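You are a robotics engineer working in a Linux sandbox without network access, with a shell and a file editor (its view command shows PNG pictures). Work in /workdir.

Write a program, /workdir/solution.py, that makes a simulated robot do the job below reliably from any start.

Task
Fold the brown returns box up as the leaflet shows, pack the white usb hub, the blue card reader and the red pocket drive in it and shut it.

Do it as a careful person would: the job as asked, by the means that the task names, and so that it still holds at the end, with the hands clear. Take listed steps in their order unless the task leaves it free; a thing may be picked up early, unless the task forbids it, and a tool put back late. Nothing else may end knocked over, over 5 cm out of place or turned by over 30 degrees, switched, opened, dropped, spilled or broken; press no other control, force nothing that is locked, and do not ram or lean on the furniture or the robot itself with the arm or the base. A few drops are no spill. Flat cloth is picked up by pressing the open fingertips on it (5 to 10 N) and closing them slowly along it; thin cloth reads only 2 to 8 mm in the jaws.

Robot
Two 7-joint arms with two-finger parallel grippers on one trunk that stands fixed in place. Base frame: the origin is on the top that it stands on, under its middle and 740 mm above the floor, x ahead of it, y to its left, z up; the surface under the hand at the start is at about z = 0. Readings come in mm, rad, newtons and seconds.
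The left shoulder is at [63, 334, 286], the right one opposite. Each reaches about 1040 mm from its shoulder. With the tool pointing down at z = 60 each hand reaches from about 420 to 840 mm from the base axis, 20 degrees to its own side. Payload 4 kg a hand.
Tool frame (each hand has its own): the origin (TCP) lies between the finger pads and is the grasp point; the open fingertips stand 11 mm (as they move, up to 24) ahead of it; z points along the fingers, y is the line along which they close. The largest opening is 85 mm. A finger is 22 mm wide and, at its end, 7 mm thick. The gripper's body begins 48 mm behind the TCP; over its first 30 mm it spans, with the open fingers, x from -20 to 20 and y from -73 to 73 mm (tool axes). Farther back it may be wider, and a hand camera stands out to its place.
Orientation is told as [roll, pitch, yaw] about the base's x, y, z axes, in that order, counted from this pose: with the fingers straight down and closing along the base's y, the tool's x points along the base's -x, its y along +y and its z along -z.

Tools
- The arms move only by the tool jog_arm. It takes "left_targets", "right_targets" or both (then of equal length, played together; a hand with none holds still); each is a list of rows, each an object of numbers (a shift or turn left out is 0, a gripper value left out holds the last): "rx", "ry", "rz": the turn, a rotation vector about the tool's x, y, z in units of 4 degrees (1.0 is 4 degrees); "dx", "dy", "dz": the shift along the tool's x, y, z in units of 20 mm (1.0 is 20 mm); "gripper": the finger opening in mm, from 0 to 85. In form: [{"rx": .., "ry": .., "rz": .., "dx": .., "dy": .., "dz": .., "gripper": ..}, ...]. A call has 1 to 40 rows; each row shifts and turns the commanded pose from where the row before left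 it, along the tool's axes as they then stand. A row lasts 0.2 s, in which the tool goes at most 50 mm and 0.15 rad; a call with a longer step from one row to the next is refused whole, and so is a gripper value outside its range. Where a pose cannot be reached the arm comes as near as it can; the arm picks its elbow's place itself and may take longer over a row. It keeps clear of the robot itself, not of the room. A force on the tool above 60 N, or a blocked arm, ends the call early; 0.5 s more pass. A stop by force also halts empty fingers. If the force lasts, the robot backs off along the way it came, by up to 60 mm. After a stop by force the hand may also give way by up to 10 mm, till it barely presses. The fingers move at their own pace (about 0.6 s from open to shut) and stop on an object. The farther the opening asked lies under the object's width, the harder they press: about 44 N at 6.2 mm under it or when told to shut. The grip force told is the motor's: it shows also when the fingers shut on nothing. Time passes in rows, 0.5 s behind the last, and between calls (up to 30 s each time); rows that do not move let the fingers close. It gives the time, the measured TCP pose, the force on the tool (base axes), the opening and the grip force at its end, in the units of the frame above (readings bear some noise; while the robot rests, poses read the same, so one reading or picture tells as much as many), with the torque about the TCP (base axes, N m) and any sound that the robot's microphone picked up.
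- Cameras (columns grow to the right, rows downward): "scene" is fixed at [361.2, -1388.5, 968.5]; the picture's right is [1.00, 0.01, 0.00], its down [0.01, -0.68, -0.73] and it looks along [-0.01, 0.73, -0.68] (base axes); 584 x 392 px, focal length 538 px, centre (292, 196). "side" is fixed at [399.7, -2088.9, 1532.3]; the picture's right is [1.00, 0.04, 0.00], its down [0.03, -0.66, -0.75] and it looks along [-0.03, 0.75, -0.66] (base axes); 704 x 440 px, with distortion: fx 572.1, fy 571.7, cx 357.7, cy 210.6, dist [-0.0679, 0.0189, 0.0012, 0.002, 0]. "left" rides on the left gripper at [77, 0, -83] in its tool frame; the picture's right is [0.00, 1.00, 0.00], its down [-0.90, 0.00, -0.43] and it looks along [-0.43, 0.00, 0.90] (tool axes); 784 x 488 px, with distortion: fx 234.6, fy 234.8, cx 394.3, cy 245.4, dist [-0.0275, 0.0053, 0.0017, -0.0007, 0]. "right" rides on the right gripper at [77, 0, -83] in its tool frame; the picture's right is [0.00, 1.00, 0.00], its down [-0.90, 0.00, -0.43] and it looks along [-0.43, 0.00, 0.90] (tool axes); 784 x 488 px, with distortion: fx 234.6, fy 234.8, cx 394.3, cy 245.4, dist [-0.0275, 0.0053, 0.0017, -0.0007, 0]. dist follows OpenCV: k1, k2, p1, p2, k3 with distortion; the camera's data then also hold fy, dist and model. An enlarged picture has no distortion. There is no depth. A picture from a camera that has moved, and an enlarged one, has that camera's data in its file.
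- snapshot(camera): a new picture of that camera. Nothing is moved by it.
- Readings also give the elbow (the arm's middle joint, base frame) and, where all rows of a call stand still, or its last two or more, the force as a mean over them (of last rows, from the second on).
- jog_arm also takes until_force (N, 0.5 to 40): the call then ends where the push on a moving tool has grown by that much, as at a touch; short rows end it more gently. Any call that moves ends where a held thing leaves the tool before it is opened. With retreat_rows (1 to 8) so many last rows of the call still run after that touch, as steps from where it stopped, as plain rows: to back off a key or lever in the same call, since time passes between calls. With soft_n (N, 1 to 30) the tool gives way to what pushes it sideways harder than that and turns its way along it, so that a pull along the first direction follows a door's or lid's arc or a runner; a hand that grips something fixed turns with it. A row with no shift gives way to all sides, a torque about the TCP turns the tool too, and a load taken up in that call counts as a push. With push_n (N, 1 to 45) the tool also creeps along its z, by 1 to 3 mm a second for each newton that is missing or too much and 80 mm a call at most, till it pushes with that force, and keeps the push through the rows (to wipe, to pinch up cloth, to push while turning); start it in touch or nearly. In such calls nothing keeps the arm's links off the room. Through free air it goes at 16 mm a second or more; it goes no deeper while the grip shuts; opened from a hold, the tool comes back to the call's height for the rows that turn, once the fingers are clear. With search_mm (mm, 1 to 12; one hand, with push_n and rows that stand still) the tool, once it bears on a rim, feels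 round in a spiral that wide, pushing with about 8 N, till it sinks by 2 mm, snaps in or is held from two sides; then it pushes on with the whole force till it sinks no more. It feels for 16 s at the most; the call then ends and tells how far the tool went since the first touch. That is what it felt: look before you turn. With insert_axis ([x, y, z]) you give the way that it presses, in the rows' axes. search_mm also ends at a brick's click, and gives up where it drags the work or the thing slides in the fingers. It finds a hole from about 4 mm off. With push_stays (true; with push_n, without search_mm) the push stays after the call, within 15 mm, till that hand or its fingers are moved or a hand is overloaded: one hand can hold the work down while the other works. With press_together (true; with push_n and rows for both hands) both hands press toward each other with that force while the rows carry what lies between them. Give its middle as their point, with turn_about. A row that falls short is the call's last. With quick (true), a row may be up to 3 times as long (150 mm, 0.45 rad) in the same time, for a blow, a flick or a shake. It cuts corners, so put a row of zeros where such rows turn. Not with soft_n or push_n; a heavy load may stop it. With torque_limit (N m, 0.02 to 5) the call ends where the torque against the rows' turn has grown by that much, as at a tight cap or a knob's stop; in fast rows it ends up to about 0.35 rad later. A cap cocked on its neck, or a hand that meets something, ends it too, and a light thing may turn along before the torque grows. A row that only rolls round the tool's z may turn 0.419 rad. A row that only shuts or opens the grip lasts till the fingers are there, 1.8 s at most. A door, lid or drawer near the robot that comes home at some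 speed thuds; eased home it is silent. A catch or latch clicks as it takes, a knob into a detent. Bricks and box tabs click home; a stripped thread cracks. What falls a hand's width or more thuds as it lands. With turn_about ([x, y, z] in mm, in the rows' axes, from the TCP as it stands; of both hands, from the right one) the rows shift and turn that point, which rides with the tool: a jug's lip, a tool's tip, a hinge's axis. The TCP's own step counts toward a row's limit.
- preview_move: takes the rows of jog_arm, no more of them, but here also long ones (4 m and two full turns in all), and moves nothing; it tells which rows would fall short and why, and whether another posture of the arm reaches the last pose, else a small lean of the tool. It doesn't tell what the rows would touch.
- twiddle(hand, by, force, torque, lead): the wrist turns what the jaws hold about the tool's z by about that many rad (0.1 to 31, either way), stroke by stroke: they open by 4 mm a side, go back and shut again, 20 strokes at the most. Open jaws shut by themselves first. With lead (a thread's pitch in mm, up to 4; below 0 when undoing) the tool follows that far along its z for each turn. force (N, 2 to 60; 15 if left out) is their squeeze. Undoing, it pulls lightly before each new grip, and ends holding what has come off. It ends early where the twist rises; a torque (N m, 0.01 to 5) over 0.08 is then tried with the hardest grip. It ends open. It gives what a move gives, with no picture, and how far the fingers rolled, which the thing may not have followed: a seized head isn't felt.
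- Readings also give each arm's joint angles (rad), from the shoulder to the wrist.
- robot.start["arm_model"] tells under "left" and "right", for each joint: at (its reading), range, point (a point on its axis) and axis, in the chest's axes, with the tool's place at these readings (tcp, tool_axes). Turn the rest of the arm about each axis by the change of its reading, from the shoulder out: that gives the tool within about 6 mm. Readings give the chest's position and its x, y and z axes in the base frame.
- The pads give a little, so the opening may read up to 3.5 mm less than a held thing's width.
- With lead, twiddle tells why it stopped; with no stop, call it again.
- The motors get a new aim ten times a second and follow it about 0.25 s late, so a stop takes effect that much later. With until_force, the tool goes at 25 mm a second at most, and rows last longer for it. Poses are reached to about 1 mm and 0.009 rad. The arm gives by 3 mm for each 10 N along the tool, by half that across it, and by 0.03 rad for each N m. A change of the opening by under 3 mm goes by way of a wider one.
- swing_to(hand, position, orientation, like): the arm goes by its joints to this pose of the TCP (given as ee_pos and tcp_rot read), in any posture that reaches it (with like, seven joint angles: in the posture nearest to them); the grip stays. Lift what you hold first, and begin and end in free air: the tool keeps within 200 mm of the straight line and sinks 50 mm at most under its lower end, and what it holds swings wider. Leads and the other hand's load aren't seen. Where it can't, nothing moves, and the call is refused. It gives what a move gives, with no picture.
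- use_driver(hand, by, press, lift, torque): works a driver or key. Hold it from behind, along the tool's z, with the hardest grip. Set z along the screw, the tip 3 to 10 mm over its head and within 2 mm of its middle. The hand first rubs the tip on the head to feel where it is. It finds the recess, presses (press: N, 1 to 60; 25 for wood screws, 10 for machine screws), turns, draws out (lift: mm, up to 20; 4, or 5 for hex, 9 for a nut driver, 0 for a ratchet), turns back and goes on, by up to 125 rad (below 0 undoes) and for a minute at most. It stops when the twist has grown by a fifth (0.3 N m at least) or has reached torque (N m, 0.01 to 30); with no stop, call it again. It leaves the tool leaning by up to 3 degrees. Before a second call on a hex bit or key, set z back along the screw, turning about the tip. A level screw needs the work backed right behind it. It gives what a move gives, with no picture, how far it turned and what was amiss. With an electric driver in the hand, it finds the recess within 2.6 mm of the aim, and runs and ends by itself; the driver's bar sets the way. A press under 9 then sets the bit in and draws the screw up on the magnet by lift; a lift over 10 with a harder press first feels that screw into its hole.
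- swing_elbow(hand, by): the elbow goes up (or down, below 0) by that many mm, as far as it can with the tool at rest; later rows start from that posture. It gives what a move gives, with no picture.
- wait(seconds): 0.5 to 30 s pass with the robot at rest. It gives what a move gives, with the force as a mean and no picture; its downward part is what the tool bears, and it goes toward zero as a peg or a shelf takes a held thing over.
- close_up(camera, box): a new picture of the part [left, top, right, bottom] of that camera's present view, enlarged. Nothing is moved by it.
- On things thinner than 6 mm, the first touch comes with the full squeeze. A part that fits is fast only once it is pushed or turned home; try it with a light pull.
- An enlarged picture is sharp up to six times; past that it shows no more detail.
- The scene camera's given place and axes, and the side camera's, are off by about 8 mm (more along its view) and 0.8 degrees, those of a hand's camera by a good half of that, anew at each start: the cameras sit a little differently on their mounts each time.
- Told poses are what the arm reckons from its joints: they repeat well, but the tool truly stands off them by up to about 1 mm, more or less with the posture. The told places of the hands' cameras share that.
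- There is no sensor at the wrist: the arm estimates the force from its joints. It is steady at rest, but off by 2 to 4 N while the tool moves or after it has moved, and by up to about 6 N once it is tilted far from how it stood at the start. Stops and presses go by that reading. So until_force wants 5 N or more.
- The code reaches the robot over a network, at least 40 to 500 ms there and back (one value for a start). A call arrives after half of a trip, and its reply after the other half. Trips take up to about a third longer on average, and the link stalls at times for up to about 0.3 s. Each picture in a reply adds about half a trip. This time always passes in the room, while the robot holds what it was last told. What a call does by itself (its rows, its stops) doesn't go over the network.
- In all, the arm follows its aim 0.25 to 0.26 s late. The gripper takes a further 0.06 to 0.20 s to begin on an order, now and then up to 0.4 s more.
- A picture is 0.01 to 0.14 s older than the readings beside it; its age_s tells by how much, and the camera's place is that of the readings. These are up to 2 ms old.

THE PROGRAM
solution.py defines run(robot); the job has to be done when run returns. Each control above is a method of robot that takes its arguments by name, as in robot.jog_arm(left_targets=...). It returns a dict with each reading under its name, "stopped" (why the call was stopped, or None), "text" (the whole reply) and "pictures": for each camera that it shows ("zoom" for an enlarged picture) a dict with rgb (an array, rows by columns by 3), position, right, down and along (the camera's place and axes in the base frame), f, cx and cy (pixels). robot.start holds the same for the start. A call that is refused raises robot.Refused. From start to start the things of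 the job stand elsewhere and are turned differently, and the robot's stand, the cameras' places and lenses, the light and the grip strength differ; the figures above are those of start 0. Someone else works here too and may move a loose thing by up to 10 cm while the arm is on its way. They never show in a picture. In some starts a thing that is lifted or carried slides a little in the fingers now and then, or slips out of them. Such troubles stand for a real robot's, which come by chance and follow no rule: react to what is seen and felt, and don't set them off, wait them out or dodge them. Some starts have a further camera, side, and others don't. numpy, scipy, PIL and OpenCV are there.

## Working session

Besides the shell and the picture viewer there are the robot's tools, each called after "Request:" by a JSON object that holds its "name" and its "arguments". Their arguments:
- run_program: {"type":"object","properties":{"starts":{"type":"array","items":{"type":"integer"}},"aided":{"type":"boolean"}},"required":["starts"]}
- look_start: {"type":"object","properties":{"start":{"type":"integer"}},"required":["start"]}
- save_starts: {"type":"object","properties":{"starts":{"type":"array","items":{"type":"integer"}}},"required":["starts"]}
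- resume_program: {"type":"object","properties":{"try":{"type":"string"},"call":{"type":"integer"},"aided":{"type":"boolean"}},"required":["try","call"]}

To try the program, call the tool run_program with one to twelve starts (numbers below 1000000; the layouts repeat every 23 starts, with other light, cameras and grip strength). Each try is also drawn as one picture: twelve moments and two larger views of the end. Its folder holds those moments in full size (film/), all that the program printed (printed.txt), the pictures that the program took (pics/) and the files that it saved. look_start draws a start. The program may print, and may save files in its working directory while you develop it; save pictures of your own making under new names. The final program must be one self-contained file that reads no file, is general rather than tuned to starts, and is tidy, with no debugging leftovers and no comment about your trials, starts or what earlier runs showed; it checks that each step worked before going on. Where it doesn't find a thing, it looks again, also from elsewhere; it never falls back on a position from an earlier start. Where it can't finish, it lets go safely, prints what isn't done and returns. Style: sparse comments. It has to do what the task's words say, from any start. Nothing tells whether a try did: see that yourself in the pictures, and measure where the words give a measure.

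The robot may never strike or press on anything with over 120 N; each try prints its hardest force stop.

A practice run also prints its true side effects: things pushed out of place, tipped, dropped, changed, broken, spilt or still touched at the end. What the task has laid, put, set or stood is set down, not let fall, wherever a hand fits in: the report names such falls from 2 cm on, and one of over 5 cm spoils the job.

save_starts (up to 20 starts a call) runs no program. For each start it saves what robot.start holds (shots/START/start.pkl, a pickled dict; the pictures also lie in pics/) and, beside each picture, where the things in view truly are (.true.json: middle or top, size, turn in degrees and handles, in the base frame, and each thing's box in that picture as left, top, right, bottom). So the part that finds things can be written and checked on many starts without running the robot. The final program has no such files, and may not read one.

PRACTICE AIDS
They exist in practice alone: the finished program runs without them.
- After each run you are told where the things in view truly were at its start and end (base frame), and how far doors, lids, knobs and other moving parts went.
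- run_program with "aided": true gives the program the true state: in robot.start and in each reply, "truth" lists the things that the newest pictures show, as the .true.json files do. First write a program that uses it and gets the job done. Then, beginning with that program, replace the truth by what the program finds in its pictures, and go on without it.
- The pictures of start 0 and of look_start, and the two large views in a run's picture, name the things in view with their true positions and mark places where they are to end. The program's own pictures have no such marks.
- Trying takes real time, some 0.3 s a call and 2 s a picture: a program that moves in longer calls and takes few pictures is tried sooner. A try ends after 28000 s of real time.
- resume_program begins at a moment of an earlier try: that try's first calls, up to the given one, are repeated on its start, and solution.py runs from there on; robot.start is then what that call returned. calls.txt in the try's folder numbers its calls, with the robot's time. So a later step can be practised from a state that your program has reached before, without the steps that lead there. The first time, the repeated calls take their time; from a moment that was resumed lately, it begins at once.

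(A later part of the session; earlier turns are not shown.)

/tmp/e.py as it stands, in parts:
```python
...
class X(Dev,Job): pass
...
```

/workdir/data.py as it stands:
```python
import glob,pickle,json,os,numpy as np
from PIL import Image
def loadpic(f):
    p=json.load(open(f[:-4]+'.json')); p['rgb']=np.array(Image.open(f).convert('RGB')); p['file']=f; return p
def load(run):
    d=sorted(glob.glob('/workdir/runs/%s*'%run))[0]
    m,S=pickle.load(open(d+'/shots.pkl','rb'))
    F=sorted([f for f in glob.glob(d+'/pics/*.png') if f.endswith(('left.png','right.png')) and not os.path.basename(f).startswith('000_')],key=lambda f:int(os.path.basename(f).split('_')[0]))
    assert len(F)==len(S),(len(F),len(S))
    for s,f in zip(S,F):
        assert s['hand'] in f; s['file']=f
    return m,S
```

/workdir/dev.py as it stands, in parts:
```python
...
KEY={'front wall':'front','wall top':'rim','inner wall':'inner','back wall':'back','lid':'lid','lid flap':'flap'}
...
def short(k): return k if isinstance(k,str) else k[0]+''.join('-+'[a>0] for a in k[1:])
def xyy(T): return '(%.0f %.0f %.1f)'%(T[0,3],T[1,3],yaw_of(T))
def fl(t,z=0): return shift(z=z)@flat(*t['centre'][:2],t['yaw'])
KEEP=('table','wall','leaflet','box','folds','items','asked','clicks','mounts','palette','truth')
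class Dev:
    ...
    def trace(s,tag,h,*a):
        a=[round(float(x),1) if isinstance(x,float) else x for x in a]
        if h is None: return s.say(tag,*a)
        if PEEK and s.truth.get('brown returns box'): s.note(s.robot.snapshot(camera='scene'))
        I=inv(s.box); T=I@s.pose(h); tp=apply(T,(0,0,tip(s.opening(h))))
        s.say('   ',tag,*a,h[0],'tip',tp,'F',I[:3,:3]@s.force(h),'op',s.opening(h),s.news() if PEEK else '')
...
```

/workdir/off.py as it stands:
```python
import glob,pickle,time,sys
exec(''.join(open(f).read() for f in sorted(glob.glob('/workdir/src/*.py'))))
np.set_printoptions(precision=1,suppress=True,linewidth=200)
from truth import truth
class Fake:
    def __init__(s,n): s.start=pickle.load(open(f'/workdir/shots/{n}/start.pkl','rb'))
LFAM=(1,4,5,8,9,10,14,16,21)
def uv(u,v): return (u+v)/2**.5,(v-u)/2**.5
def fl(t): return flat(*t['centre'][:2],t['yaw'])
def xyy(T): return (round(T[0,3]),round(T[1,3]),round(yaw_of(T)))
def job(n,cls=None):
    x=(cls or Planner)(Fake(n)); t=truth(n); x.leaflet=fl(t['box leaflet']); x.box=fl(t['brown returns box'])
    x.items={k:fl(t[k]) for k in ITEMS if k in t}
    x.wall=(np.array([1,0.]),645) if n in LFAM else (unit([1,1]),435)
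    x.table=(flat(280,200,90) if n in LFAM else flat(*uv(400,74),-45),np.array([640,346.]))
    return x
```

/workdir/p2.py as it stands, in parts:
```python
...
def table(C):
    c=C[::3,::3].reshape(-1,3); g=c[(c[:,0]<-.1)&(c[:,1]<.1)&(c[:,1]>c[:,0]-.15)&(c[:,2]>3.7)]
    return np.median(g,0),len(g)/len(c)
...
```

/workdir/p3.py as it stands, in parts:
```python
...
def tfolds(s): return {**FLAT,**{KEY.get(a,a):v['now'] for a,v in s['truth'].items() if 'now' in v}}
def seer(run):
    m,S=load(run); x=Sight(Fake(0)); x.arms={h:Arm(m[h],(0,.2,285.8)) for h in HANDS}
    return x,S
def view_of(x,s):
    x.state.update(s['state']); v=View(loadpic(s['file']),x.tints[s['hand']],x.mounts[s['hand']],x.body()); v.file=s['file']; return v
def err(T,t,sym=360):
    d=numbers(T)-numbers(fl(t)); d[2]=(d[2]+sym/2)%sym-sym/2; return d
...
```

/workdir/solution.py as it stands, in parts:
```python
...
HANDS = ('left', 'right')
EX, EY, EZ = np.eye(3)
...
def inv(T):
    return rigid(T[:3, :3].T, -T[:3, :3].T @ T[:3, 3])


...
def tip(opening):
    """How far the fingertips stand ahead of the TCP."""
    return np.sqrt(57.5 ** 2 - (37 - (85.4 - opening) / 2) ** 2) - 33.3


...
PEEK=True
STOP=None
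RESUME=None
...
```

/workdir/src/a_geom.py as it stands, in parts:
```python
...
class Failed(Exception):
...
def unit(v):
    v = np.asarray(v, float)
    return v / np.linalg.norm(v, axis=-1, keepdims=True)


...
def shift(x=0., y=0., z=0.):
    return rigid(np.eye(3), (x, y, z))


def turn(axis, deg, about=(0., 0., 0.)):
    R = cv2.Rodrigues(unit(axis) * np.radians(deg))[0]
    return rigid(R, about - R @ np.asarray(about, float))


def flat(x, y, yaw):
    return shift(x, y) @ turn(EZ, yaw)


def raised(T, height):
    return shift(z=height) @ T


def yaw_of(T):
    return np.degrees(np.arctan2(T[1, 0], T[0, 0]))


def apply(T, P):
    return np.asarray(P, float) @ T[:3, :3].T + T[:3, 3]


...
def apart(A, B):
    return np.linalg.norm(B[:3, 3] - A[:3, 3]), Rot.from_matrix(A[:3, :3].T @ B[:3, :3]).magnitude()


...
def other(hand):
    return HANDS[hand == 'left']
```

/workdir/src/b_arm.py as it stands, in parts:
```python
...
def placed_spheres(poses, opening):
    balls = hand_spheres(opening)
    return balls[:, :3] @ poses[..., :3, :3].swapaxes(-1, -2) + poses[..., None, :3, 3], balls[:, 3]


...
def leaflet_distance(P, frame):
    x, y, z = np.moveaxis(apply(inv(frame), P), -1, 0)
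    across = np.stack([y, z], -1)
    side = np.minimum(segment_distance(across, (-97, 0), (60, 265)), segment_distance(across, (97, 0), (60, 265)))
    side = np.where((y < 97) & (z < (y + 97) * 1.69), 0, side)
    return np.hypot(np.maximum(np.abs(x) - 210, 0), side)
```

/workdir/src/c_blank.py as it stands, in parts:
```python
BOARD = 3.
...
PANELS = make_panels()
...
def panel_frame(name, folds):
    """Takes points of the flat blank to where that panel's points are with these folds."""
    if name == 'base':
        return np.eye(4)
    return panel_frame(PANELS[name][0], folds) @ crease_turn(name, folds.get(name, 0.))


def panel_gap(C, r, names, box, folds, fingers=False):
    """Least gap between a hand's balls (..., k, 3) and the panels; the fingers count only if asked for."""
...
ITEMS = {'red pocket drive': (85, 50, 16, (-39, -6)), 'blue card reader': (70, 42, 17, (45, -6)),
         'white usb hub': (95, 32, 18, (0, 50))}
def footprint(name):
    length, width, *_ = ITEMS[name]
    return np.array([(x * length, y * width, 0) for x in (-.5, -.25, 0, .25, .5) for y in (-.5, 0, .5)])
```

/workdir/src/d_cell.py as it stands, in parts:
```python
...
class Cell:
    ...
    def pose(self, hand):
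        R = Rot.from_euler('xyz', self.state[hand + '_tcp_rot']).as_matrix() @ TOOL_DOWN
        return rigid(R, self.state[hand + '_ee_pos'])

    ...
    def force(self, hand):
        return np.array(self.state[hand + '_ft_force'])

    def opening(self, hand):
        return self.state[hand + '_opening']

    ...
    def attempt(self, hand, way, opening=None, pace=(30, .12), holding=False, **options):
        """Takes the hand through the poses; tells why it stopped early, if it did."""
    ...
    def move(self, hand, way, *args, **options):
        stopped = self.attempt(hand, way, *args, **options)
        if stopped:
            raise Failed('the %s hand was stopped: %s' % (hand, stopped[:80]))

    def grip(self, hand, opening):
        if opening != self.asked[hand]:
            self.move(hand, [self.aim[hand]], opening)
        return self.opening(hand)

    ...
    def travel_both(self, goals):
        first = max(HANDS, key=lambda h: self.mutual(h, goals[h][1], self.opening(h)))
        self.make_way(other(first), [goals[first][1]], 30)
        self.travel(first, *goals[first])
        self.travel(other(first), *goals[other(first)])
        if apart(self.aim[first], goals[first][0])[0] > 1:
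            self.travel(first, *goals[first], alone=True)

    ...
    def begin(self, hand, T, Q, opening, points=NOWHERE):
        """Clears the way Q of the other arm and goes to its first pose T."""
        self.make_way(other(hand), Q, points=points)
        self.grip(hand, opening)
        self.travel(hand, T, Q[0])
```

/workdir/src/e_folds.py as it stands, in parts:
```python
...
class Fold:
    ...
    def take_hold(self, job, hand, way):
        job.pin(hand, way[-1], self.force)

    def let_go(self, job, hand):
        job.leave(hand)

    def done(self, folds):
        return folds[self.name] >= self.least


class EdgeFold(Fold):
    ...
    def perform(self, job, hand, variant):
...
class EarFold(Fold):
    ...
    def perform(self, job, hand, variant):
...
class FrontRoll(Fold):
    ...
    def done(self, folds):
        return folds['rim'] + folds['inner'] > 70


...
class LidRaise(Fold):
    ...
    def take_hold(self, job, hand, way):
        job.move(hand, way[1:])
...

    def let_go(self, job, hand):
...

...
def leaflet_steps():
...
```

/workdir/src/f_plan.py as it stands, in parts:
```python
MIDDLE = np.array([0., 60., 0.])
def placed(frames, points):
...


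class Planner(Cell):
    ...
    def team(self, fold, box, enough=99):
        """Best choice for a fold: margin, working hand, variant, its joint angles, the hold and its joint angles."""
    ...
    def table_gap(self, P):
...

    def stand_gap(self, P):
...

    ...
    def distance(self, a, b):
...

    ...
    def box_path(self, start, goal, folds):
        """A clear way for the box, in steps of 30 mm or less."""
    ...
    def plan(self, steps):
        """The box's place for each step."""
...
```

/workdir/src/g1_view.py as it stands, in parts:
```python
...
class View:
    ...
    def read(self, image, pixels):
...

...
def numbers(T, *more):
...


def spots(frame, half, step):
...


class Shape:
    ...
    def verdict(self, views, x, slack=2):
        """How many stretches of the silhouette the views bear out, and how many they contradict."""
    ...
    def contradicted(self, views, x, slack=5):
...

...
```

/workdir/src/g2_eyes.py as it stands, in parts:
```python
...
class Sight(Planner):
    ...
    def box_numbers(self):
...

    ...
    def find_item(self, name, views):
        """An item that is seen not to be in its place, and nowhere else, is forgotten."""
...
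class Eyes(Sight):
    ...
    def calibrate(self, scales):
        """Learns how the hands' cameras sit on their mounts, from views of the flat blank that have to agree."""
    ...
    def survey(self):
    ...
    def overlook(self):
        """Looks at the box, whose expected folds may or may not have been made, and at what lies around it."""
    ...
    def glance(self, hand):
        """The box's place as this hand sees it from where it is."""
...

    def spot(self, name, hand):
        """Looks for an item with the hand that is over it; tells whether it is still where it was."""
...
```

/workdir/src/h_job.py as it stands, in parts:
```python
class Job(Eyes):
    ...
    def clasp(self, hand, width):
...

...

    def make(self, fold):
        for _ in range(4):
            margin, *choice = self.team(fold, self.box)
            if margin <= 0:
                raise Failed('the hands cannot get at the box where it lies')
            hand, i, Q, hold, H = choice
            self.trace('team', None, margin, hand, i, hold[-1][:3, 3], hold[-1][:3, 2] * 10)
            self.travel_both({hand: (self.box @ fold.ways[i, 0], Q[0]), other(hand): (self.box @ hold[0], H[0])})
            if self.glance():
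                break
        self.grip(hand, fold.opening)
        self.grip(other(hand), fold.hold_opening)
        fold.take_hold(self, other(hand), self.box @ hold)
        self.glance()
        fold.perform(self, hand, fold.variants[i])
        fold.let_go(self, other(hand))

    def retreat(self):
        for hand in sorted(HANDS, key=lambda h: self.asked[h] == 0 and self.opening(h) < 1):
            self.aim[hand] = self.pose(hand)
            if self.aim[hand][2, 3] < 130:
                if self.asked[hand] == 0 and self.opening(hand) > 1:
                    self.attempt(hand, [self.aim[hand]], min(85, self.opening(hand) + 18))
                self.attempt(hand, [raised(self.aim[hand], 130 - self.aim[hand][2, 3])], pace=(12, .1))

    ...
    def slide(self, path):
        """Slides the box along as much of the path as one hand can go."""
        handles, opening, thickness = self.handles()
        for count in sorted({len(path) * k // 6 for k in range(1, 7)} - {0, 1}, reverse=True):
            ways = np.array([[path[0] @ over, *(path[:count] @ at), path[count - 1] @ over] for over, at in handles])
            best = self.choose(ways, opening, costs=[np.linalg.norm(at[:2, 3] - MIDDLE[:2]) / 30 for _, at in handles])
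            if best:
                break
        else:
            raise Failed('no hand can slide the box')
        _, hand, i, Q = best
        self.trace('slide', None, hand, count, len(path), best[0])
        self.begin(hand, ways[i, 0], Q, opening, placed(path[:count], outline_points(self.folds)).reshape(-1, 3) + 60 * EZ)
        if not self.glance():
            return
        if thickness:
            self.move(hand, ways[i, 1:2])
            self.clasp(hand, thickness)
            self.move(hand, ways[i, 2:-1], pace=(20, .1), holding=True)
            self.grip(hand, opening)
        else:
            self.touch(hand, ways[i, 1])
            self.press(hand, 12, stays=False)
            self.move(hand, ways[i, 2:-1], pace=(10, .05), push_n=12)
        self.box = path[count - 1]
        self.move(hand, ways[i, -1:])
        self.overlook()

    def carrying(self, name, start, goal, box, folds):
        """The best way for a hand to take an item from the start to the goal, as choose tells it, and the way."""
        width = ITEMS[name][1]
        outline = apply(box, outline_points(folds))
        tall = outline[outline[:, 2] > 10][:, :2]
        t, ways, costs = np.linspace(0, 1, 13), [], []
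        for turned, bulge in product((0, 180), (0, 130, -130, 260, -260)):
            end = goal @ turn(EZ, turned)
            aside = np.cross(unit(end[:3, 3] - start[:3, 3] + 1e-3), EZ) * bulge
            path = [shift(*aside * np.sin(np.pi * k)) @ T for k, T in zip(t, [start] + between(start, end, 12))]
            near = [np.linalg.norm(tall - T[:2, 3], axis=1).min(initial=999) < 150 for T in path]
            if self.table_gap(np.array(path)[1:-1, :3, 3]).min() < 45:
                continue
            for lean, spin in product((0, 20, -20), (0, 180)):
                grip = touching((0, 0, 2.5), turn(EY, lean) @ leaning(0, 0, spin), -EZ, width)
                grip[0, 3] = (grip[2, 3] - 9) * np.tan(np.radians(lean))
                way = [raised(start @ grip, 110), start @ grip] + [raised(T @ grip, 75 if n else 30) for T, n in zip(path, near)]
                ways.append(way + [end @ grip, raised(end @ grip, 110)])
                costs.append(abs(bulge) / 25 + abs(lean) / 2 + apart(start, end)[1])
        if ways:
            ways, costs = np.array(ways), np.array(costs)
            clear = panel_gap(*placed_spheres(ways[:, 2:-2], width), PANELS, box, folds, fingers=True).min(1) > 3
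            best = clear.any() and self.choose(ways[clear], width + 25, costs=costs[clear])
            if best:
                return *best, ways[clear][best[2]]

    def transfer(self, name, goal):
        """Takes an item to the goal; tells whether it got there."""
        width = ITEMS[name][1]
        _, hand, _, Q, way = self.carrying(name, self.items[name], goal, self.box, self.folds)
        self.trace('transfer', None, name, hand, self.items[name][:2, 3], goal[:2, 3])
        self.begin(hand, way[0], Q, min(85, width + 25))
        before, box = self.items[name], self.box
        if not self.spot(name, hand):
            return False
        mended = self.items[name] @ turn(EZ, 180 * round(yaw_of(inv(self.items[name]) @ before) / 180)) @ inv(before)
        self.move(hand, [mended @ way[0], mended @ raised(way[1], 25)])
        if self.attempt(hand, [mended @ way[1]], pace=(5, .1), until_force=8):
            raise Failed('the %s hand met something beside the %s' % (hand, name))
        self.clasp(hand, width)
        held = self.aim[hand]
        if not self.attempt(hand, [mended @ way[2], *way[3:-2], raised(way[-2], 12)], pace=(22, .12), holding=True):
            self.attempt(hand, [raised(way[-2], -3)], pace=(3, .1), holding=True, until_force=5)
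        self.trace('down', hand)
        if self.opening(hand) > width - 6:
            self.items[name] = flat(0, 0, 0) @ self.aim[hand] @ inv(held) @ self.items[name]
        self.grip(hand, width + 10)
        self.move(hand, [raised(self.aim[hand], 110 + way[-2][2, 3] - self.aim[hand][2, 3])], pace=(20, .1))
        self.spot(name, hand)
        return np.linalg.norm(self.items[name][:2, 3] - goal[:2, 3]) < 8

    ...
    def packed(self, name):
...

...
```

```bash
cd /workdir && python3 - <<'EOF'
s=open('src/h_job.py').read()
a=s.index("    def make(self, fold):"); b=s.index("    def retreat(self):")
s=s[:a]+'''    def make(self, fold):
        margin, *choice = self.team(fold, self.box)
        if margin <= 0:
            raise Failed('the hands cannot get at the box where it lies')
        hand, i, Q, hold, H = choice
        holder = other(hand)
        self.trace('team', None, margin, hand, i, hold[-1][:3, 3], hold[-1][:3, 2] * 10)
        self.travel_both({hand: (self.box @ fold.ways[i, 0], Q[0]), holder: (self.box @ hold[0], H[0])})
        self.grip(hand, fold.opening)
        self.grip(holder, fold.hold_opening)
        self.glance(holder)
        seen = self.glance(hand)
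        fold.take_hold(self, holder, self.box @ hold)
        self.box = self.glance(hand) @ inv(seen) @ self.box
        self.expected = fold.result
        fold.perform(self, hand, fold.variants[i])
        fold.let_go(self, holder)

'''+s[b:]
s=s.replace('''        if not self.glance():
            return
        if thickness:''','''        self.glance(hand)
        if thickness:''')
s=s.replace('''            clear = panel_gap(*placed_spheres(ways[:, 2:-2], width), PANELS, box, folds, fingers=True).min(1) > 3
''','''            clear = panel_gap(*placed_spheres(ways[:, 2:-2], width), PANELS, box, folds, fingers=True).min(1) > 3
            clear &= panel_gap(*placed_spheres(ways[:, [1, -2]], width + 25), PANELS, box, folds).min(1) > 5
''')
a=s.index("    def transfer(self, name, goal):")
s=s[:a]+'''    def set_down(self, hand, over, T):
        """Lowers what the hand holds, and tries a little to the side where it meets something too early."""
        for aside in (0, 7, -7, 14, -14, 0):
            along = shift(*unit(T[:3, 0] * (1, 1, 0)) * aside)
            self.move(hand, [along @ over], holding=True)
            stopped = self.attempt(hand, [along @ raised(T, -3)], pace=(4, .1), holding=True, until_force=5)
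            self.trace('down', hand, aside, stopped and stopped[:40])
            if self.pose(hand)[2, 3] < T[2, 3] + 11 or 'left the tool' in (stopped or ''):
                return
            self.move(hand, [along @ over], holding=True)
        raise Failed('there is no room to set the item down')

    def transfer(self, name, goal):
        width, before = ITEMS[name][1], self.items[name]
        _, hand, _, Q, way = self.carrying(name, before, goal, self.box, self.folds)
        self.trace('transfer', None, name, hand, before[:2, 3], goal[:2, 3])
        self.begin(hand, way[0], Q, min(85, width + 25))
        if not self.spot(name, hand):
            return
        way[:3] = self.items[name] @ inv(before) @ way[:3]
        self.move(hand, [way[0], raised(way[1], 25)])
        if self.attempt(hand, way[1:2], pace=(5, .1), until_force=8):
            raise Failed('the %s hand met something beside the %s' % (hand, name))
        self.clasp(hand, width)
        in_hand = inv(self.aim[hand]) @ self.items[name]
        try:
            self.move(hand, way[2:-2], pace=(22, .12), holding=True)
            self.glance(hand)
            self.set_down(hand, way[-3], way[-2])
        except Failed as trouble:
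            print('Trouble:', trouble)
            if self.opening(hand) > width - 6:
                passed = np.argmin([apart(T, self.pose(hand))[0] for T in way[2:-2]])
                self.move(hand, way[2 + passed:1:-1], pace=(22, .12), holding=True)
                self.set_down(hand, way[2], way[1])
        self.items[name] = raised(self.aim[hand] @ in_hand, 0)
        self.items[name] = raised(flat(*numbers(self.items[name])), goal[2, 3])
        self.grip(hand, width + 10)
        self.move(hand, [raised(self.aim[hand], way[-1][2, 3] - self.aim[hand][2, 3])], pace=(20, .1))
        self.spot(name, hand)
        if np.linalg.norm(self.items[name][:2, 3] - goal[:2, 3]) > 25:
            self.overlook()

    def swept(self, places, folds, fold=None):
        """Points of the table under the box in these places, and under the hand that makes the fold in the last."""
        edge = np.concatenate([apply(panel_frame(name, folds), part[:, 0]) for name, part in CARD])
        points = [placed(places, MIDDLE + k * (edge - MIDDLE)).reshape(-1, 3) for k in (1, .7, .4)]
        if fold:
            C, r = placed_spheres(places[-1] @ fold.ways, fold.opening)
            points += [(C + r[:, None] * apply(turn(EZ, a), EX))[C[..., 2] < r + 25] for a in range(0, 360, 45)]
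        return np.concatenate(points)[:, :2]

    def coming(self, steps, places):
        """Points of the table that will be needed once the box is in the first of the places."""
        points = []
        for fold, place, after in zip(steps, places, places[1:] + places[-1:]):
            points.append(self.swept(place[None], fold.folds, fold))
            if after is not place:
                folds = {**fold.folds, **fold.result}
                points.append(self.swept(self.box_path(place, after, folds), folds))
        return np.concatenate(points)

    def set_aside(self, name, now, later, box, folds):
        """Takes an item clear of the points needed now; if possible, also of those needed later, and to a spot from
        which it can be packed into the box."""
        frame, half = self.table
        goals = np.array([flat(*p[:2], yaw_of(frame) + yaw) for p in spots(frame, half, 20) for yaw in (0, 90)])
        P, middle = placed(goals, footprint(name)), goals[:, :3, 3]
        others = np.concatenate([apply(T, footprint(n)) for n, T in self.items.items() if n != name])
        reach = np.min([np.abs(np.linalg.norm(middle - arm.base, axis=1) - 500) for arm in self.arms.values()], 0)
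        free = np.min([cKDTree(now).query(P[..., :2])[0] - 18, cKDTree(others).query(P)[0] - 35, self.table_gap(P) - 15,
                       leaflet_distance(P, self.leaflet) - 45, self.stand_gap(P) - 25,
                       self.wall[1] - P[..., :2] @ self.wall[0] - 50], (0, 2))
        lasting = cKDTree(np.vstack([now, later])).query(P[..., :2])[0].min(1)
        merit = np.interp(lasting, (10, 18, 35), (0, 600, 900)) + 8 * np.minimum(free, 20) - \\
            np.linalg.norm(middle - self.items[name][:3, 3], axis=1) - 3 * np.maximum(reach - 150, 0)
        some = np.nonzero((free > 0) & (reach < 330))[0]
        slot, tried, fallback = box @ shift(*ITEMS[name][3], BOARD), [], None
        for i in some[np.argsort(-merit[some])]:
            if len(tried) < 60 and all(np.linalg.norm(middle[i] - middle[j]) > 45 for j in tried):
                tried.append(i)
                if self.carrying(name, self.items[name], goals[i], self.box, self.folds):
                    if self.carrying(name, goals[i], slot, box, folds):
                        return self.transfer(name, goals[i])
                    fallback = goals[i] if fallback is None else fallback
        if fallback is None:
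            raise Failed('no spot for the %s' % name)
        self.transfer(name, fallback)

    def bring(self, steps, places):
        """Clears the items out of the way and slides the box to its place for the first of the steps."""
        wanted = min(self.team(steps[0], places[0])[0] - 4, 15)
        for _ in range(14):
            off = self.distance(self.box, places[0])
            there = off < 12 or off < 45 and self.team(steps[0], self.box)[0] > wanted
            path = self.box[None] if there else self.box_path(self.box, places[0], self.folds)
            now = self.swept(path, self.folds, steps[0])
            room = {name: cKDTree(now).query(apply(T, footprint(name))[:, :2])[0].min()
                    for name, T in self.items.items() if not self.packed(name)}
            if min(room.values(), default=99) < 10:
                self.set_aside(min(room, key=room.get), now, self.coming(steps, places), places[-1], steps[-1].folds)
            elif there:
                return
            else:
                self.slide(path)
        raise Failed('the box does not get to its place')

    def pack(self):
        for _ in range(10):
            name = next((name for name in ITEMS if not self.packed(name)), None)
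            if name is None:
                return
            slot = self.box @ shift(*ITEMS[name][3], BOARD)
            if self.carrying(name, self.items[name], slot, self.box, self.folds):
                self.transfer(name, slot)
            else:
                under = self.swept(self.box[None], self.folds)
                self.set_aside(name, under, under, self.box, self.folds)
        raise Failed('not all items are in the box')

    def work(self, steps, places):
        close_views = []
        for k, fold in enumerate(steps):
            for _ in range(5):
                try:
                    self.bring(steps[k:], places[k:])
                    close_views = close_views or self.calibrate((1, 1, .6, .6))
                    if fold is steps[-1]:
                        self.pack()
                    self.make(fold)
                except Failed as trouble:
                    print('Trouble:', trouble)
                    self.retreat()
                self.overlook()
                if fold.done(self.folds):
                    break
            else:
                raise Failed('the %s is not folded' % (fold.name,))


def run(robot):
    job, steps = Job(robot), leaflet_steps()
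    try:
        job.survey()
        job.work(steps, job.plan(steps))
    except (Failed, robot.Refused) as trouble:
        with suppress(robot.Refused):
            job.retreat()
        print('The job is not done:', trouble)
        print('Not folded:', [fold.name for fold in steps if not fold.done(job.folds)])
        print('Not packed:', [name for name in ITEMS if not job.packed(name)])
    else:
        print('The box is folded, packed and shut.')
'''
s=s.replace('''        self.items[name] = raised(self.aim[hand] @ in_hand, 0)
        self.items[name] = raised(flat(*numbers(self.items[name])), goal[2, 3])
''','''        self.items[name] = raised(flat(*numbers(self.aim[hand] @ in_hand)), goal[2, 3])
''')
open('src/h_job.py','w').write(s)
EOF
cat runs/060_start12/printed.txt | head -60; python3 - <<'EOF'
import json,glob
d=json.load(open(sorted(glob.glob('/workdir/shots/12/pics/*.true.json'))[0])); print(json.dumps(d)[:2500])
EOF
```

```text
#18 t60 r58 surveyed
#18 t60 r174 plan (453 -463 60.0) (261 -363 15.0)
#18 t60 r174 == step 0 side+ place (453 -463 60.0)
#18 t60 r182 transfer white usb hub right [ 399. -570.] [ 489.9 -782.8]
#25 t101 r213     clasp r tip [-260.  -299.6    2.5] F [0.  2.1 2.4] op 32.0 true (231 -211 66.0) 
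#28 t109 r225     down r tip [-417.8 -469.1    2.8] F [1.1 0.5 1.1] op 32.0 true (231 -211 66.0) 
#31 t113 r237 transfer blue card reader right [ 526. -535.] [ 684.3 -270.1]
#38 t131 r253     clasp r tip [-176.2 -401.5    2.6] F [ 0.2 -0.5  0.1] op 42.1 true (231 -211 66.0) 
#41 t140 r263     down r tip [ 131.1 -438.5    2.6] F [-0.   1.1  1.6] op 42.1 true (231 -211 66.0) 
#44 t143 r275 transfer red pocket drive right [ 477. -322.] [ 772.7 -393.8]
#51 t164 r291     clasp r tip [  -0.  -270.4    6.9] F [-0.4 -1.3  1.4] op 50.0 true (231 -211 66.0) 
#54 t174 r300     down r tip [  52.8 -570.2    7.2] F [-0.7  0.4  0.4] op 50.0 true (231 -211 66.0) 
#57 t177 r306 slide right 14 14 13.1
#61 t186 r315   look true (231 -211 66.0) 
#68 t208 r341   look true (415 -386 56.0) 
#68 t208 r345 slide right 7 7 33.0
#71 t214 r351   look true (415 -386 56.0) 
#76 t226 r365   ! stopped in row 2 (right hand): the held thing left the tool; the commanded pose is now the 
#79 t230 r370   look true (441 -447 56.0) 
#79 t230 r371 team 34.4 right 4 [-25.4  67.9  27.7] [-3.5 -6.1 -7.1]
#84 t253 r391   look true (441 -447 56.0) 
#92 t266 r406   look true (441 -447 56.0) 
#99 t276 r420     edge 11.0 7.1 r tip [159.3  -9.4   0. ] F [10.1 -1.4  3.9] op 40.3 true (440 -450 56.0) 
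#102 t287 r434     angle 130.4 135 r tip [77.4 -9.8 29.8] F [1.7 1.2 4.2] op 40.3 true (439 -453 56.0) side+=129
#104 t289 r438     angle 139.8 149 r tip [ 72.7 -10.   25.3] F [4.  2.3 8.2] op 40.7 true (439 -453 56.0) ear+-=-8 side+=139 ear++=-8
#106 t292 r441     angle 146.1 155.8 r tip [ 71.3 -11.2  21.3] F [5.5 1.5 7.9] op 41.8 true (439 -453 56.0) ear+-=-22 side+=144 ear++=-22
#108 t313 r465     waited r tip [ 70.2 -11.1  20.5] F [5.  1.3 8.1] op 38.5 true (439 -453 56.0) ear+-=-28 side+=146 ear++=-28
#115 t326 r478   look true (437 -448 56.0) ear+-=-13 side+=87 ear++=-13
#115 t326 r478 == step 1 side- place (453 -463 60.0)
#115 t326 r478 team 28.5 right 6 [30.  32.4 29.2] [-0.  -5.  -8.7]
#119 t337 r490   look true (437 -448 56.0) 
#126 t348 r503   look true (436 -450 56.0) 
#131 t356 r514     edge 7.5 7.2 r tip [-162.9  -10.7    0. ] F [-14.1   1.1   6.2] op 40.0 true (436 -451 56.0) 
#134 t367 r531     angle 133.8 135 r tip [-79.9  -9.8  29.1] F [-4.9 -1.4  2.3] op 40.0 true (438 -451 56.0) side-=134
#136 t369 r534     angle 142.9 149 r tip [-75.3 -10.2  24.7] F [-8.2  1.1  9.2] op 40.7 true (438 -451 56.0) ear--=-16 side-=142 ear-+=-16
#138 t370 r536     angle 144.8 151.8 r tip [-74.5 -10.   23.6] F [-8.4  1.1 10. ] op 40.7 true (438 -451 56.0) ear--=-21 side-=144 ear-+=-21
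#140 t391 r556     waited r tip [-73.9 -10.4  22.6] F [-6.8  0.1  8.6] op 40.3 true (438 -451 56.0) ear--=-27 side-=146 ear-+=-27
#147 t407 r572   look true (435 -448 56.0) ear--=-13 side-=87 ear-+=-13
#147 t407 r572 == step 2 ear+- place (453 -463 60.0)
#147 t407 r573 team 33.2 right 0 [ -3.8 105.8  28.9] [-2.2 -1.3 -9.7]
#151 t428 r591   look true (435 -448 56.0) 
#158 t438 r602   look true (435 -448 56.0) 
#161 t442 r608     clasp r tip [ 108.  -120.4   35.7] F [1.6 0.2 0.2] op 2.9 true (435 -448 56.0) 
#163 t450 r619     bent r tip [ 72.8 -42.5  37.9] F [-0.3 -4.2  1. ] op 2.9 true (435 -449 56.0) ear+-=145
#172 t470 r643   look true (435 -448 56.0) ear+-=86
#172 t470 r643 == step 3 ear-- place (453 -463 60.0)
#172 t470 r644 team 33.2 right 3 [  0.  240.   26.9] [  0.   0. -10.]
#176 t483 r659   look true (435 -448 56.0) 
#183 t493 r671   look true (435 -449 56.0) 
#186 t497 r677     clasp r tip [-108.1 -121.    36. ] F [ 0.1 -1.5  0.1] op 2.9 true (435 -449 56.0) 
#188 t504 r690     bent r tip [-73.6 -42.9  38.1] F [-0.2 -4.5  0.5] op 2.9 true (435 -450 56.0) ear--=145
#197 t526 r718   look true (435 -450 56.0) ear--=86
#197 t526 r718 == step 4 ear++ place (453 -463 60.0)
#197 t526 r718 team 35.0 right 5 [ -3.8 237.8  28.9] [-2.2 -1.3 -9.7]
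#201 t539 r733   look true (435 -450 56.0) 
#208 t548 r744   look true (435 -450 56.0) 
#211 t553 r750     clasp r tip [108.4 121.3  36.1] F [-0.8  0.1  1. ] op 2.9 true (435 -450 56.0) 
#213 t560 r764     bent r tip [73.4 41.5 37.7] F [-5.1  2.4  4.8] op 3.2 true (435 -450 56.0) ear++=146
#222 t583 r792   look true (435 -450 56.0) ear++=85
#222 t583 r792 == step 5 ear-+ place (453 -463 60.0)
{"time_s": 0.0, "things": [{"name": "brown returns box", "centre": [231.0, -211.0, 2.0], "size": [193.0, 163.0, 3.0], "yaw": 66.0, "tilt": 0, "foot_top_z": [0.0, 3.0], "box": [210, -3, 292, 38]}, {"name": "white usb hub", "centre": [399.0, -570.0, 9.0], "size": [95.0, 32.0, 18.0], "yaw": -82.0, "tilt": 0, "foot_top_z": [0.0, 18.0], "box": [-7, 68, 32, 105]}, {"name": "brown returns box inside", "top": [229.0, -210.0, 3.0], "size": [166.0, 126.0], "yaw": 66.0}, {"name": "blue card reader", "centre": [526.0, -535.0, 9.0], "size": [70.0, 42.0, 17.0], "yaw": 47.0, "tilt": 0, "foot_top_z": [0.0, 17.0], "box": [33, 158, 100, 210]}, {"name": "red pocket drive", "centre": [477.0, -322.0, 8.0], "size": [85.0, 50.0, 16.0], "yaw": -141.0, "tilt": 0, "foot_top_z": [0.0, 16.0], "box": [150, 112, 226, 183]}, {"name": "box leaflet", "centre": [464.0, -42.0, 133.0], "size": [420.0, 193.0, 265.0], "yaw": -44.0, "tilt": 0, "foot_top_z": [0.0, 265.0], "box": [235, -2, 675, 367]}, {"name": "brown returns box left front ear", "centre": [279.0, -367.0, 2.0], "handles": [[304.0, -367.0, 2.0]], "moves": "turns", "axis": [-0.41, -0.91, 0.0], "pivot": [252.0, -356.0, 2.0], "now": -0.0, "shut_open": [90.0, 0.0], "box": [94, -1, 116, 9]}, {"name": "brown returns box inner wall", "centre": [384.0, -279.0, 2.0], "handles": [[400.0, -287.0, 2.0]], "moves": "turns", "axis": [-0.41, -0.91, 0.0], "pivot": [360.0, -269.0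, 2.0], "now": -0.0, "shut_open": [90.0, 0.0], "box": [119, 13, 274, 126]}, {"name": "brown returns box wall top", "centre": [357.0, -267.0, 2.0], "moves": "turns", "axis": [-0.41, -0.91, 0.0], "pivot": [354.0, -266.0, 2.0], "now": -0.0, "shut_open": [90.0, 0.0], "box": [119, 6, 274, 88]}, {"name": "brown returns box right front ear", "centre": [379.0, -142.0, 2.0], "handles": [[398.0, -156.0, 2.0]], "moves": "turns", "axis": [-0.41, -0.91, 0.0], "pivot": [352.0, -130.0, 2.0], "now": -0.0, "shut_open": [90.0, 0.0], "box": [277, 34, 324, 99]}, {"name": "brown returns box front wall", "centre": [330.0, -255.0, 2.0], "moves": "turns", "axis": [-0.41, -0.91, 0.0], "pivot": [305.0, -244.0, 2.0], "now": -0.0, "shut_open": [90.0, 0.0], "box": [114, -3, 286, 85]}, {"name": "brown returns box right side", "centre": [281.0, -99.0, 2.0], "moves": "turns", "axis": [0.91, -0.41, 0.0], "pivot": [270.0, -123.0, 2.0], "now": 0.0, "shut_open": [90.0, 0.0], "box": [284, -4, 341, 54]}, {"name": "brown returns box left side", "centre": [180.0, -324.0, 2.0], "moves": "turns", "axis": [-0.91, 0.4
```

```bash
cd /workdir && python3 - <<'EOF'
s=open('dev.py').read()
a=s.index("KEEP=(")
s=s[:a]+'''KEEP=('table','wall','leaflet','box','folds','items','asked','clicks','mounts','tints','expected','truth')
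def terr(T,t,sym=360):
    d=numbers(T)-numbers(fl(t)); d[2]=(d[2]+sym/2)%sym-sym/2; return '[%.1f %.1f %.1f]'%tuple(d)
class Dev:
    truth=None; told={}; shots=[]; t0=time.time()
    def say(s,*a): print('#%d t%.0f r%.0f'%(s.robot._n-1,s.state['time'],time.time()-s.t0),*a,flush=True)
    def note(s,rep):
        super().note(rep); s.eat(rep)
        if 'as much as was asked' in (rep.get('stopped') or '') and 'heard' not in rep['text']: return rep
        ex=[l for l in rep.get('text','').split('\\n') if 'heard' in l or 'reach' in l]
        if rep.get('stopped') or ex: s.say('  !',(rep.get('stopped') or '')[:90],' '.join(ex)[:200])
        return rep
    def eat(s,rep):
        if s.truth is None: s.truth={}
        t=rep.get('truth')
        if t:
            for a in (t['things'] if isinstance(t,dict) else t): s.truth[a['name'].replace('brown returns box ','')]=a
    def true_box(s): return fl(s.truth['brown returns box'])
    def true_folds(s): return {KEY.get(k,k):v['now'] for k,v in s.truth.items() if 'now' in v}
    def news(s):
        if 'brown returns box' not in s.truth: return ''
        new={k:v for k,v in s.true_folds().items() if abs(v-s.told.get(k,0))>1.5}; s.told={**s.told,**new}
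        return 'true '+xyy(s.true_box())+' '+' '.join('%s=%.0f'%(short(k),v) for k,v in new.items())
    def e(s,T,name='brown returns box'): return 'err'+terr(T,s.truth[name],180 if name in ITEMS else 360) if name in s.truth else xyy(T)
    def shoot(s,hand):
        v=super().shoot(hand); v.n=s.robot._n-1
        s.shots.append(dict(n=s.robot._n-1,hand=hand,state={k:x for k,x in s.state.items() if k.startswith(HANDS)},truth=dict(s.truth),
                            box=s.box,folds=dict(s.folds),items=dict(s.items),mount=s.mounts[hand].copy(),tint=list(s.tints[hand]),table=s.table,leaflet=s.leaflet,
                            why=[f.name for f in traceback.extract_stack()[-8:-1]]))
        pickle.dump((s.robot.start['arm_model'],s.shots),open('shots.pkl','wb'))
        s.lastview=v
        return v
    def trace(s,tag,h,*a):
        a=[round(float(x),1) if isinstance(x,float) else x for x in a]
        if h is None: return s.say(tag,*a)
        if PEEK and s.truth.get('brown returns box'): s.note(s.robot.snapshot(camera='scene'))
        I=inv(s.box); T=I@s.pose(h); tp=apply(T,(0,0,tip(s.opening(h))))
        s.say('   ',tag,*a,h[0],'tip',tp,'F',I[:3,:3]@s.force(h),'op',s.opening(h),s.news() if PEEK else '')
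    def bring(s,steps,places):
        k=14-len(steps); s.say('== step',k,short(steps[0].name),'place',xyy(places[0]))
        pickle.dump((k,places,{a:getattr(s,a) for a in KEEP if hasattr(s,a)}),open('state_%d.pkl'%(s.robot._n-1),'wb'))
        return super().bring(steps,places)
    def calibrate(s,scales):
        if max(s.folds.values())>20: return True
        s.say('calibrate: box',s.e(s.box),'wall',s.wall,'leaflet',s.e(s.leaflet,'box leaflet'))
        v=super().calibrate(scales); s.say('calibrated',len(v),s.e(s.box),*s.mounts.values()); return v
    def survey(s):
        super().survey()
        s.say('surveyed table',xyy(s.table[0]),s.table[1],'wall',s.wall,'leaflet',s.e(s.leaflet,'box leaflet'),*[s.e(T,n) for n,T in s.items.items()])
    def overlook(s):
        f0=dict(s.folds); ex=dict(s.expected); super().overlook(); tf=s.true_folds()
        off=['%s %.0f/%.0f'%(short(k),v,tf.get(k,np.nan)) for k,v in s.folds.items() if k in ex or abs(v-tf.get(k,v))>6 or (not tf and abs(v-f0[k])>3)]
        s.say('  look',s.e(s.box),BOX.verdict([s.lastview],s.box_numbers()),*off,'|',s.news())
    def glance(s,hand):
        try: T=super().glance(hand); s.say('  glance',hand[0],s.e(T),'held',s.e(s.box),BOX.verdict([s.lastview],s.box_numbers(),5)); return T
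        except Failed: s.say('  glance NO',hand[0],'held',s.e(s.box),BOX.verdict([s.lastview],s.box_numbers(),5)); raise
    def spot(s,name,hand):
        r=super().spot(name,hand); s.say('  spot',name.split()[0],r,s.e(s.items[name],name),SHAPES[name].verdict([s.lastview],numbers(s.items[name]))); return r
    def hunt(s,first=None):
        lost=[n for n in ITEMS if n not in s.items]
        if lost: s.say('  hunt',lost)
        super().hunt(first)
        if lost: s.say('  hunted',*[s.e(s.items[n],n) for n in lost])
def dev_run(robot,cls):
    x=cls(robot); x.eat(robot.start); steps=leaflet_steps()
    try:
        if RESUME:
            k,places,d=pickle.loads(base64.b64decode(RESUME)); x.__dict__.update(d); steps=steps[k:]; x.eat(robot.start)
            if 'exp' in globals(): return exp(x,steps,places)
        else:
            x.survey(); places=x.plan(steps); x.say('plan',*[xyy(p) for p,q in zip(places,[None]+places) if p is not q])
        x.work(steps[:STOP],places[:STOP]) if STOP else x.work(steps,places); x.say('DONE')
    except Failed as e: x.say('FAILED',e); x.retreat()
'''
open('dev.py','w').write(s)
m=open('m').read()
m=m.replace("""    src+='class X(Dev,%sJob): pass\\ndef run(robot): dev_run(robot,X)\\n'%('Truth,' if a[0]=='truth' else '')""","""    src+='class X(Dev,Job): pass\\ndef run(robot): dev_run(robot,X)\\n'""")
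m=m.replace("""d=glob.glob('runs/%03d_*'%int(t[0].split('_')[0]))[0]""","""d=glob.glob('runs/%03d_%s'%(int(t[0].split('_')[0]),t[0].split('_')[1] if '_' in t[0] else '*'))[0]""")
open('m','w').write(m)
EOF
./m eyes && ls runs | tail -8 && ls runs/060_start12 | head -30; cat runs/060_start12/calls.txt | head -20
```

```text
056_start0
057_start0
058_start0
059_start0
060_start1
060_start12
060_start4
060_start9
calls.txt
film
film.png
pics
printed.txt
shots.pkl
solution.py
state_115.pkl
state_147.pkl
state_172.pkl
state_18.pkl
state_197.pkl
state_222.pkl
state_262.pkl
state_289.pkl
state_321.pkl
state_357.pkl
state_390.pkl
state_440.pkl
state_472.pkl
state_499.pkl
1 3.5 s jog_arm
2 5.7 s jog_arm
3 5.9 s snapshot
4 6.3 s snapshot
5 12.2 s swing_to
6 12.4 s snapshot
7 15.4 s swing_to
8 24.7 s swing_to
9 24.9 s snapshot
10 38.8 s swing_to
11 39.0 s snapshot
12 41.4 s swing_to
13 44.8 s swing_to
14 45.1 s snapshot
15 53.0 s swing_to
16 53.2 s snapshot
17 60.3 s swing_to
18 60.5 s snapshot
19 92.0 s jog_arm
20 95.2 s swing_to
```

```bash
cd /workdir && cat p5.py; cat > p9.py <<'EOF'
from p3 import *
run=sys.argv[1]
x,S=seer(run)
x.table=(flat(335,-230.5,-45),np.array([640,346.])) if 'start12' in run else (flat(280,200,90),np.array([640,346.]))
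V=[view_of(x,s) for s in S]
# calibrate on flat views
flatv=[(v,s) for v,s in zip(V,S) if max(tfolds(s).values())<2]
b0=true_box(flatv[0][1]); g=[v for v,s in flatv if apart(true_box(s),b0)[0]<2]
spread=np.array([20,20,8]+[.01]*len(CREASES))
z=BOX.fit(g,numbers(b0,*[0]*len(CREASES)),spread,(20,12,8,6,4,3,3),[x.mounts[h] for h in HANDS]); print(len(g),z[:3]-numbers(b0),x.mounts)
for v,s in zip(V,S):
    x.box=true_box(s); x.folds=tfolds(s)
    why=s['why'][-2:] ; 
    if 'glance' in why:
        good,bad=BOX.verdict([v],x.box_numbers(),5)
        f=BOX.fit([v],x.box_numbers(),np.array([2,2,.6]+[.01]*len(CREASES)),(6,4,3))
        sens=[BOX.contradicted([v],x.box_numbers()+np.r_[d,[0]*(len(CREASES)+1)]) for d in ((12,0),(0,12),(-25,0),(0,-25),(50,50))]
        print(s['n'],s['hand'][0],'glance',good,bad,BOX.contradicted([v],x.box_numbers()),f[:3]-numbers(x.box),''.join('.X'[int(k)] for k in sens))
    elif 'spot' in why:
        out=[]
        for name in ITEMS:
            t=s['truth'][name]; x.items={name:shift(6,-5)@fl(t)@turn(EZ,5)}; t0=time.time(); x.find_item(name,[v]); a=x.items.get(name)
            x.items={}; x.find_item(name,[v]); b=x.items.get(name)
            out.append('%s %s %s %s'%(name[0],None if a is None else err(a,t,180),None if b is None else err(b,t,180),SHAPES[name].verdict([v],numbers(fl(t)))))
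        print(s['n'],s['hand'][0],'spot',*out,sep=' | ')
EOF
OMP_NUM_THREADS=1 timeout 550 python3 p9.py 060_start12 2>&1 | sed 's/np.int64//g'
```

```text
from p3 import *
from dev import KEY,short
np.set_printoptions(precision=1)
run=sys.argv[1]
m,S=load(run); V,mounts=views_of(S)
i=[k for k,s in enumerate(S) if 'make' in s['why']][0]; sel=range(i-1,i+4)
x=np.append(nums(true_box(S[i])),np.zeros(len(CREASES))); sp=np.array([50,50,20]+[1e-3]*len(CREASES))
x=BOX.fit([V[k] for k in sel],x,sp,(12,8,6,4,3,3),list(mounts.values())); print(mounts)
ims=[]
for k,s in enumerate(S):
    if k<i-1 or s['why'][-1]=='spot' or (s['why'][-1]=='glance' and s['hand']=='left'): continue
    vs=[V[k]] if s['why'][-1]=='overlook' else V[k-1:k+1]
    tf={KEY.get(a,a):v['now'] for a,v in s['truth'].items() if 'now' in v}
    tr=np.append(nums(true_box(s)),[tf.get(c,0) for c in CREASES]); x0=np.append(nums(s['box']),[s['folds'][c] for c in CREASES])
    x0[:3]+=(3,-3,1)
    sp=np.array([20,20,8]+[5 if abs(s['folds'][c])>.5 else .3 for c in CREASES])
    x=BOX.fit(vs,x0,sp,(12,6,4,3)); d=x-tr; g,b=BOX.verdict(vs,x)
    print(s['n'],s['why'][-1][:4],d[:3],g,b,' '.join('%s %.0f%+.0f'%(short(c),tr[3+j],d[3+j]) for j,c in enumerate(CREASES) if abs(d[3+j])>2.5))
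    if s['why'][-1]=='overlook' and s['why'][-2]=='work': ims.append(draw(V[k],s['file'],BOX,x)[:620,400:1240])
ims=ims[1::2][:6]+[ims[0]*0]*6
Image.fromarray(np.vstack([np.hstack(ims[:2]),np.hstack(ims[2:4]),np.hstack(ims[4:6])])).save('v/a.png')
16 [-0.7 -0.1 -0. ] {'scene': array([0., 0., 0., 0., 0., 0.]), 'right': array([ 4.9, -2.4, -6.7, -0.1, -0. , -0.2]), 'left': array([-1.1, -4.4, -4.9,  0.1,  0. ,  0.3]), 'side': array([0., 0., 0., 0., 0., 0.])}
21 | r | spot | r [ 6. -5.  5.] None ((0), (0)) | b [-2.6  0.5  0.3] [-2.6  0.6  0.3] ((38), (2)) | w [-0.   0.5 -0.4] [-0.   0.5 -0.4] ((42), (0))
31 | r | spot | r [ 6. -5.  5.] None ((0), (0)) | b [-3.2 -3.6 -0.9] [-3.2 -3.6 -1.6] ((15), (4)) | w [-1.1 -1.4  0.1] [-1.1 -1.3  0.1] ((43), (0))
34 | r | spot | r None None ((10), (2)) | b [-0.7 -0.4 -0.1] [-0.7 -0.4 -0.1] ((38), (0)) | w [ 6. -5.  5.] None ((1), (1))
44 | r | spot | r [1.8 0.8 0.9] [1.8 0.8 0.7] ((33), (0)) | b [-1.  -1.1  0.3] [-1.1 -1.1  0.3] ((40), (0)) | w [ 6. -5.  5.] None ((0), (0))
47 | r | spot | r [0.7 0.7 0. ] [ 0.7  0.7 -0. ] ((48), (0)) | b [-1.8 -0.7  0.6] [-1.7 -0.8  0. ] ((33), (2)) | w [ 6. -5.  5.] None ((0), (0))
57 | r | spot | r [-1.  -1.2  0.1] [-1.  -1.2  0.1] ((45), (0)) | b [-1.3 -0.6  1. ] [-1.2 -0.6  0.8] ((20), (0)) | w [ 6. -5.  5.] None ((0), (0))
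60 l glance 58 0 False [-0.1 -0.3 -0.1] XXXXX
61 r glance 122 1 False [-0.8 -0.3 -0. ] XXXXX
70 l glance 110 0 False [-0.2 -0.7 -0.5] XXXXX
71 r glance 161 0 False [-0.7  0.2 -0.5] XXXXX
83 l glance 103 0 False [ 0.2 -0.1 -0. ] XXXXX
84 r glance 87 0 False [-2.   0.9  0. ] XXXXX
91 l glance 116 0 False [-0.3 -1.2  0.2] XXXXX
92 r glance 87 0 False [-2.1  0.8  0. ] XXXXX
118 l glance 111 1 False [ 0.8  0.  -0.4] XXXXX
119 r glance 105 0 False [-1.5  0.5 -0.3] XXXXX
125 l glance 44 0 False [0.3 1.6 0.3] ...XX
126 r glance 102 0 False [-1.4  0.5 -0.2] XXXXX
150 l glance 140 1 False [-0.7 -1.1  0.1] XXXXX
151 r glance 80 2 False [-1.3  1.9  0.1] XXXXX
157 l glance 64 1 False [ 0.5 -0.1  0.4] XXXXX
158 r glance 82 2 False [-1.2  2.2  0.1] XXXXX
175 l glance 98 0 False [ 0.6 -1.9  0.1] XXXXX
176 r glance 127 1 False [-1.8 -0.8  0.2] XXXXX
182 l glance 68 0 False [ 0.9 -1.4  0.1] XXXXX
183 r glance 95 1 False [-1.5 -0.3  0.2] XXXXX
200 l glance 108 0 False [ 0.1 -0.8 -0. ] XXXXX
201 r glance 113 1 False [-0.6 -0.4  0.1] XXXXX
207 l glance 66 2 False [-0.2 -1.1 -0.1] XXXXX
208 r glance 97 1 False [-0.3 -0.4  0.1] XXXXX
226 l glance 142 1 False [ 1.1 -0.2  0. ] XXXXX
227 r glance 121 0 False [-0.3  0.7  0.2] XXXXX
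239 l glance 126 0 False [-0.3 -0.1  0. ] XXXXX
240 r glance 96 0 False [ 0.5 -0.6  0.1] XXXXX
247 l glance 53 0 False [-0.4 -0.2  0.1] XXXXX
248 r glance 77 0 False [ 0.5 -0.5  0.2] XXXXX
265 l glance 104 0 False [1.2 0.4 0.1] .XXXX
266 r glance 57 2 False [-0.7  0.4 -0. ] XXXXX
272 l glance 14 1 False [ 1.8  0.5 -0.1] ...XX
273 r glance 37 0 False [-1.4  0.1  0.1] X.XXX
292 l glance 116 1 False [-0.8 -0.7  0.4] XXXXX
293 r glance 53 0 False [-0.3 -1.5  0.3] .XXXX
299 l glance 60 0 False [ 0.6 -0.1  0.4] XXXXX
300 r glance 55 1 False [-0.   0.5  0.1] X.XXX
324 l glance 137 0 False [-0.5 -0.8  0.3] XXXXX
325 r glance 177 0 False [-1.9  0.6  0.3] XXXXX
330 l glance 64 1 False [ 0.3 -2.   0.2] XXXXX
331 r glance 154 0 False [-1.2 -0.3  0.3] XXXXX
360 l glance 144 0 False [1.  0.2 0.5] XXXXX
361 r glance 101 1 False [-1.3  1.3  0.5] XXXXX
368 l glance 115 0 False [1.4 0.2 0.5] XXXXX
369 r glance 79 1 False [-0.7  1.   0.6] XXXXX
394 l glance 181 0 False [ 1.1  0.9 -0.1] XXXXX
395 r glance 102 0 False [-0.7  0.9  0. ] XXXXX
410 l glance 56 1 False [ 0.5 -0.7  0.2] XXXXX
411 r glance 107 0 False [0.3 2.9 0.3] XXXXX
417 l glance 59 1 False [ 0.5 -0.7  0.2] XXXXX
418 r glance 64 0 False [-0.8  2.7  0.1] XXXXX
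443 l glance 59 0 False [ 0.5  0.8 -0.1] X.XXX
444 r glance 127 0 False [-0.5  1.4  0.1] XXXXX
450 l glance 44 0 False [ 1.2  0.8 -0.1] XXXXX
451 r glance 83 0 False [-0.5  1.6 -0. ] XXXXX
475 l glance 62 0 False [ 0.8 -0.9  0. ] XXXXX
476 r glance 99 0 False [ 0.6 -0.5 -0.1] XXXXX
482 l glance 62 0 False [ 1.  -0.8  0.2] XXXXX
483 r glance 53 4 False [0.9 0.6 0.3] XXXXX
502 | r | spot | r [-1.4  1.8 -0.2] [-1.4  1.8 -0.3] ((41), (3)) | b None None ((0), (0)) | w None None ((2), (1))
513 | r | spot | r None None ((28), (0)) | b [ 6. -5.  5.] None ((0), (0)) | w [ 6. -5.  5.] None ((0), (0))
516 | r | spot | r None None ((11), (19)) | b [-0.8 -1.2  0.2] [-0.8 -1.2  0.2] ((39), (0)) | w [ 6. -5.  5.] None ((0), (0))
526 | r | spot | r [ 1.7  0.6 -2.1] [ 1.7  0.6 -2.1] ((22), (0)) | b [-7.4 -2.   0.4] [-7.4 -1.9  0.4] ((23), (8)) | w [ 6. -5.  5.] None ((0), (0))
530 | r | spot | r [ 6. -5.  5.] None ((0), (0)) | b [ 6. -5.  5.] None ((0), (0)) | w [-1.  -1.4  0.3] [-1.1 -1.3  0.3] ((37), (0))
540 | r | spot | r [-3.4  0.5  0.7] [-3.4  0.5  1. ] ((34), (0)) | b None None ((9), (0)) | w [-1.2  1.2  0.4] [-1.2  1.2  0.4] ((44), (0))
544 l glance 88 3 False [1.1 0.2 0.4] XXXXX
545 r glance 78 1 False [-1.2 -0.8  0. ] XXXXX
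548 l glance 75 4 False [1.1 0.2 0.4] XXXXX
549 r glance 51 0 False [-1.  -1.1  0.1] ...XX
```

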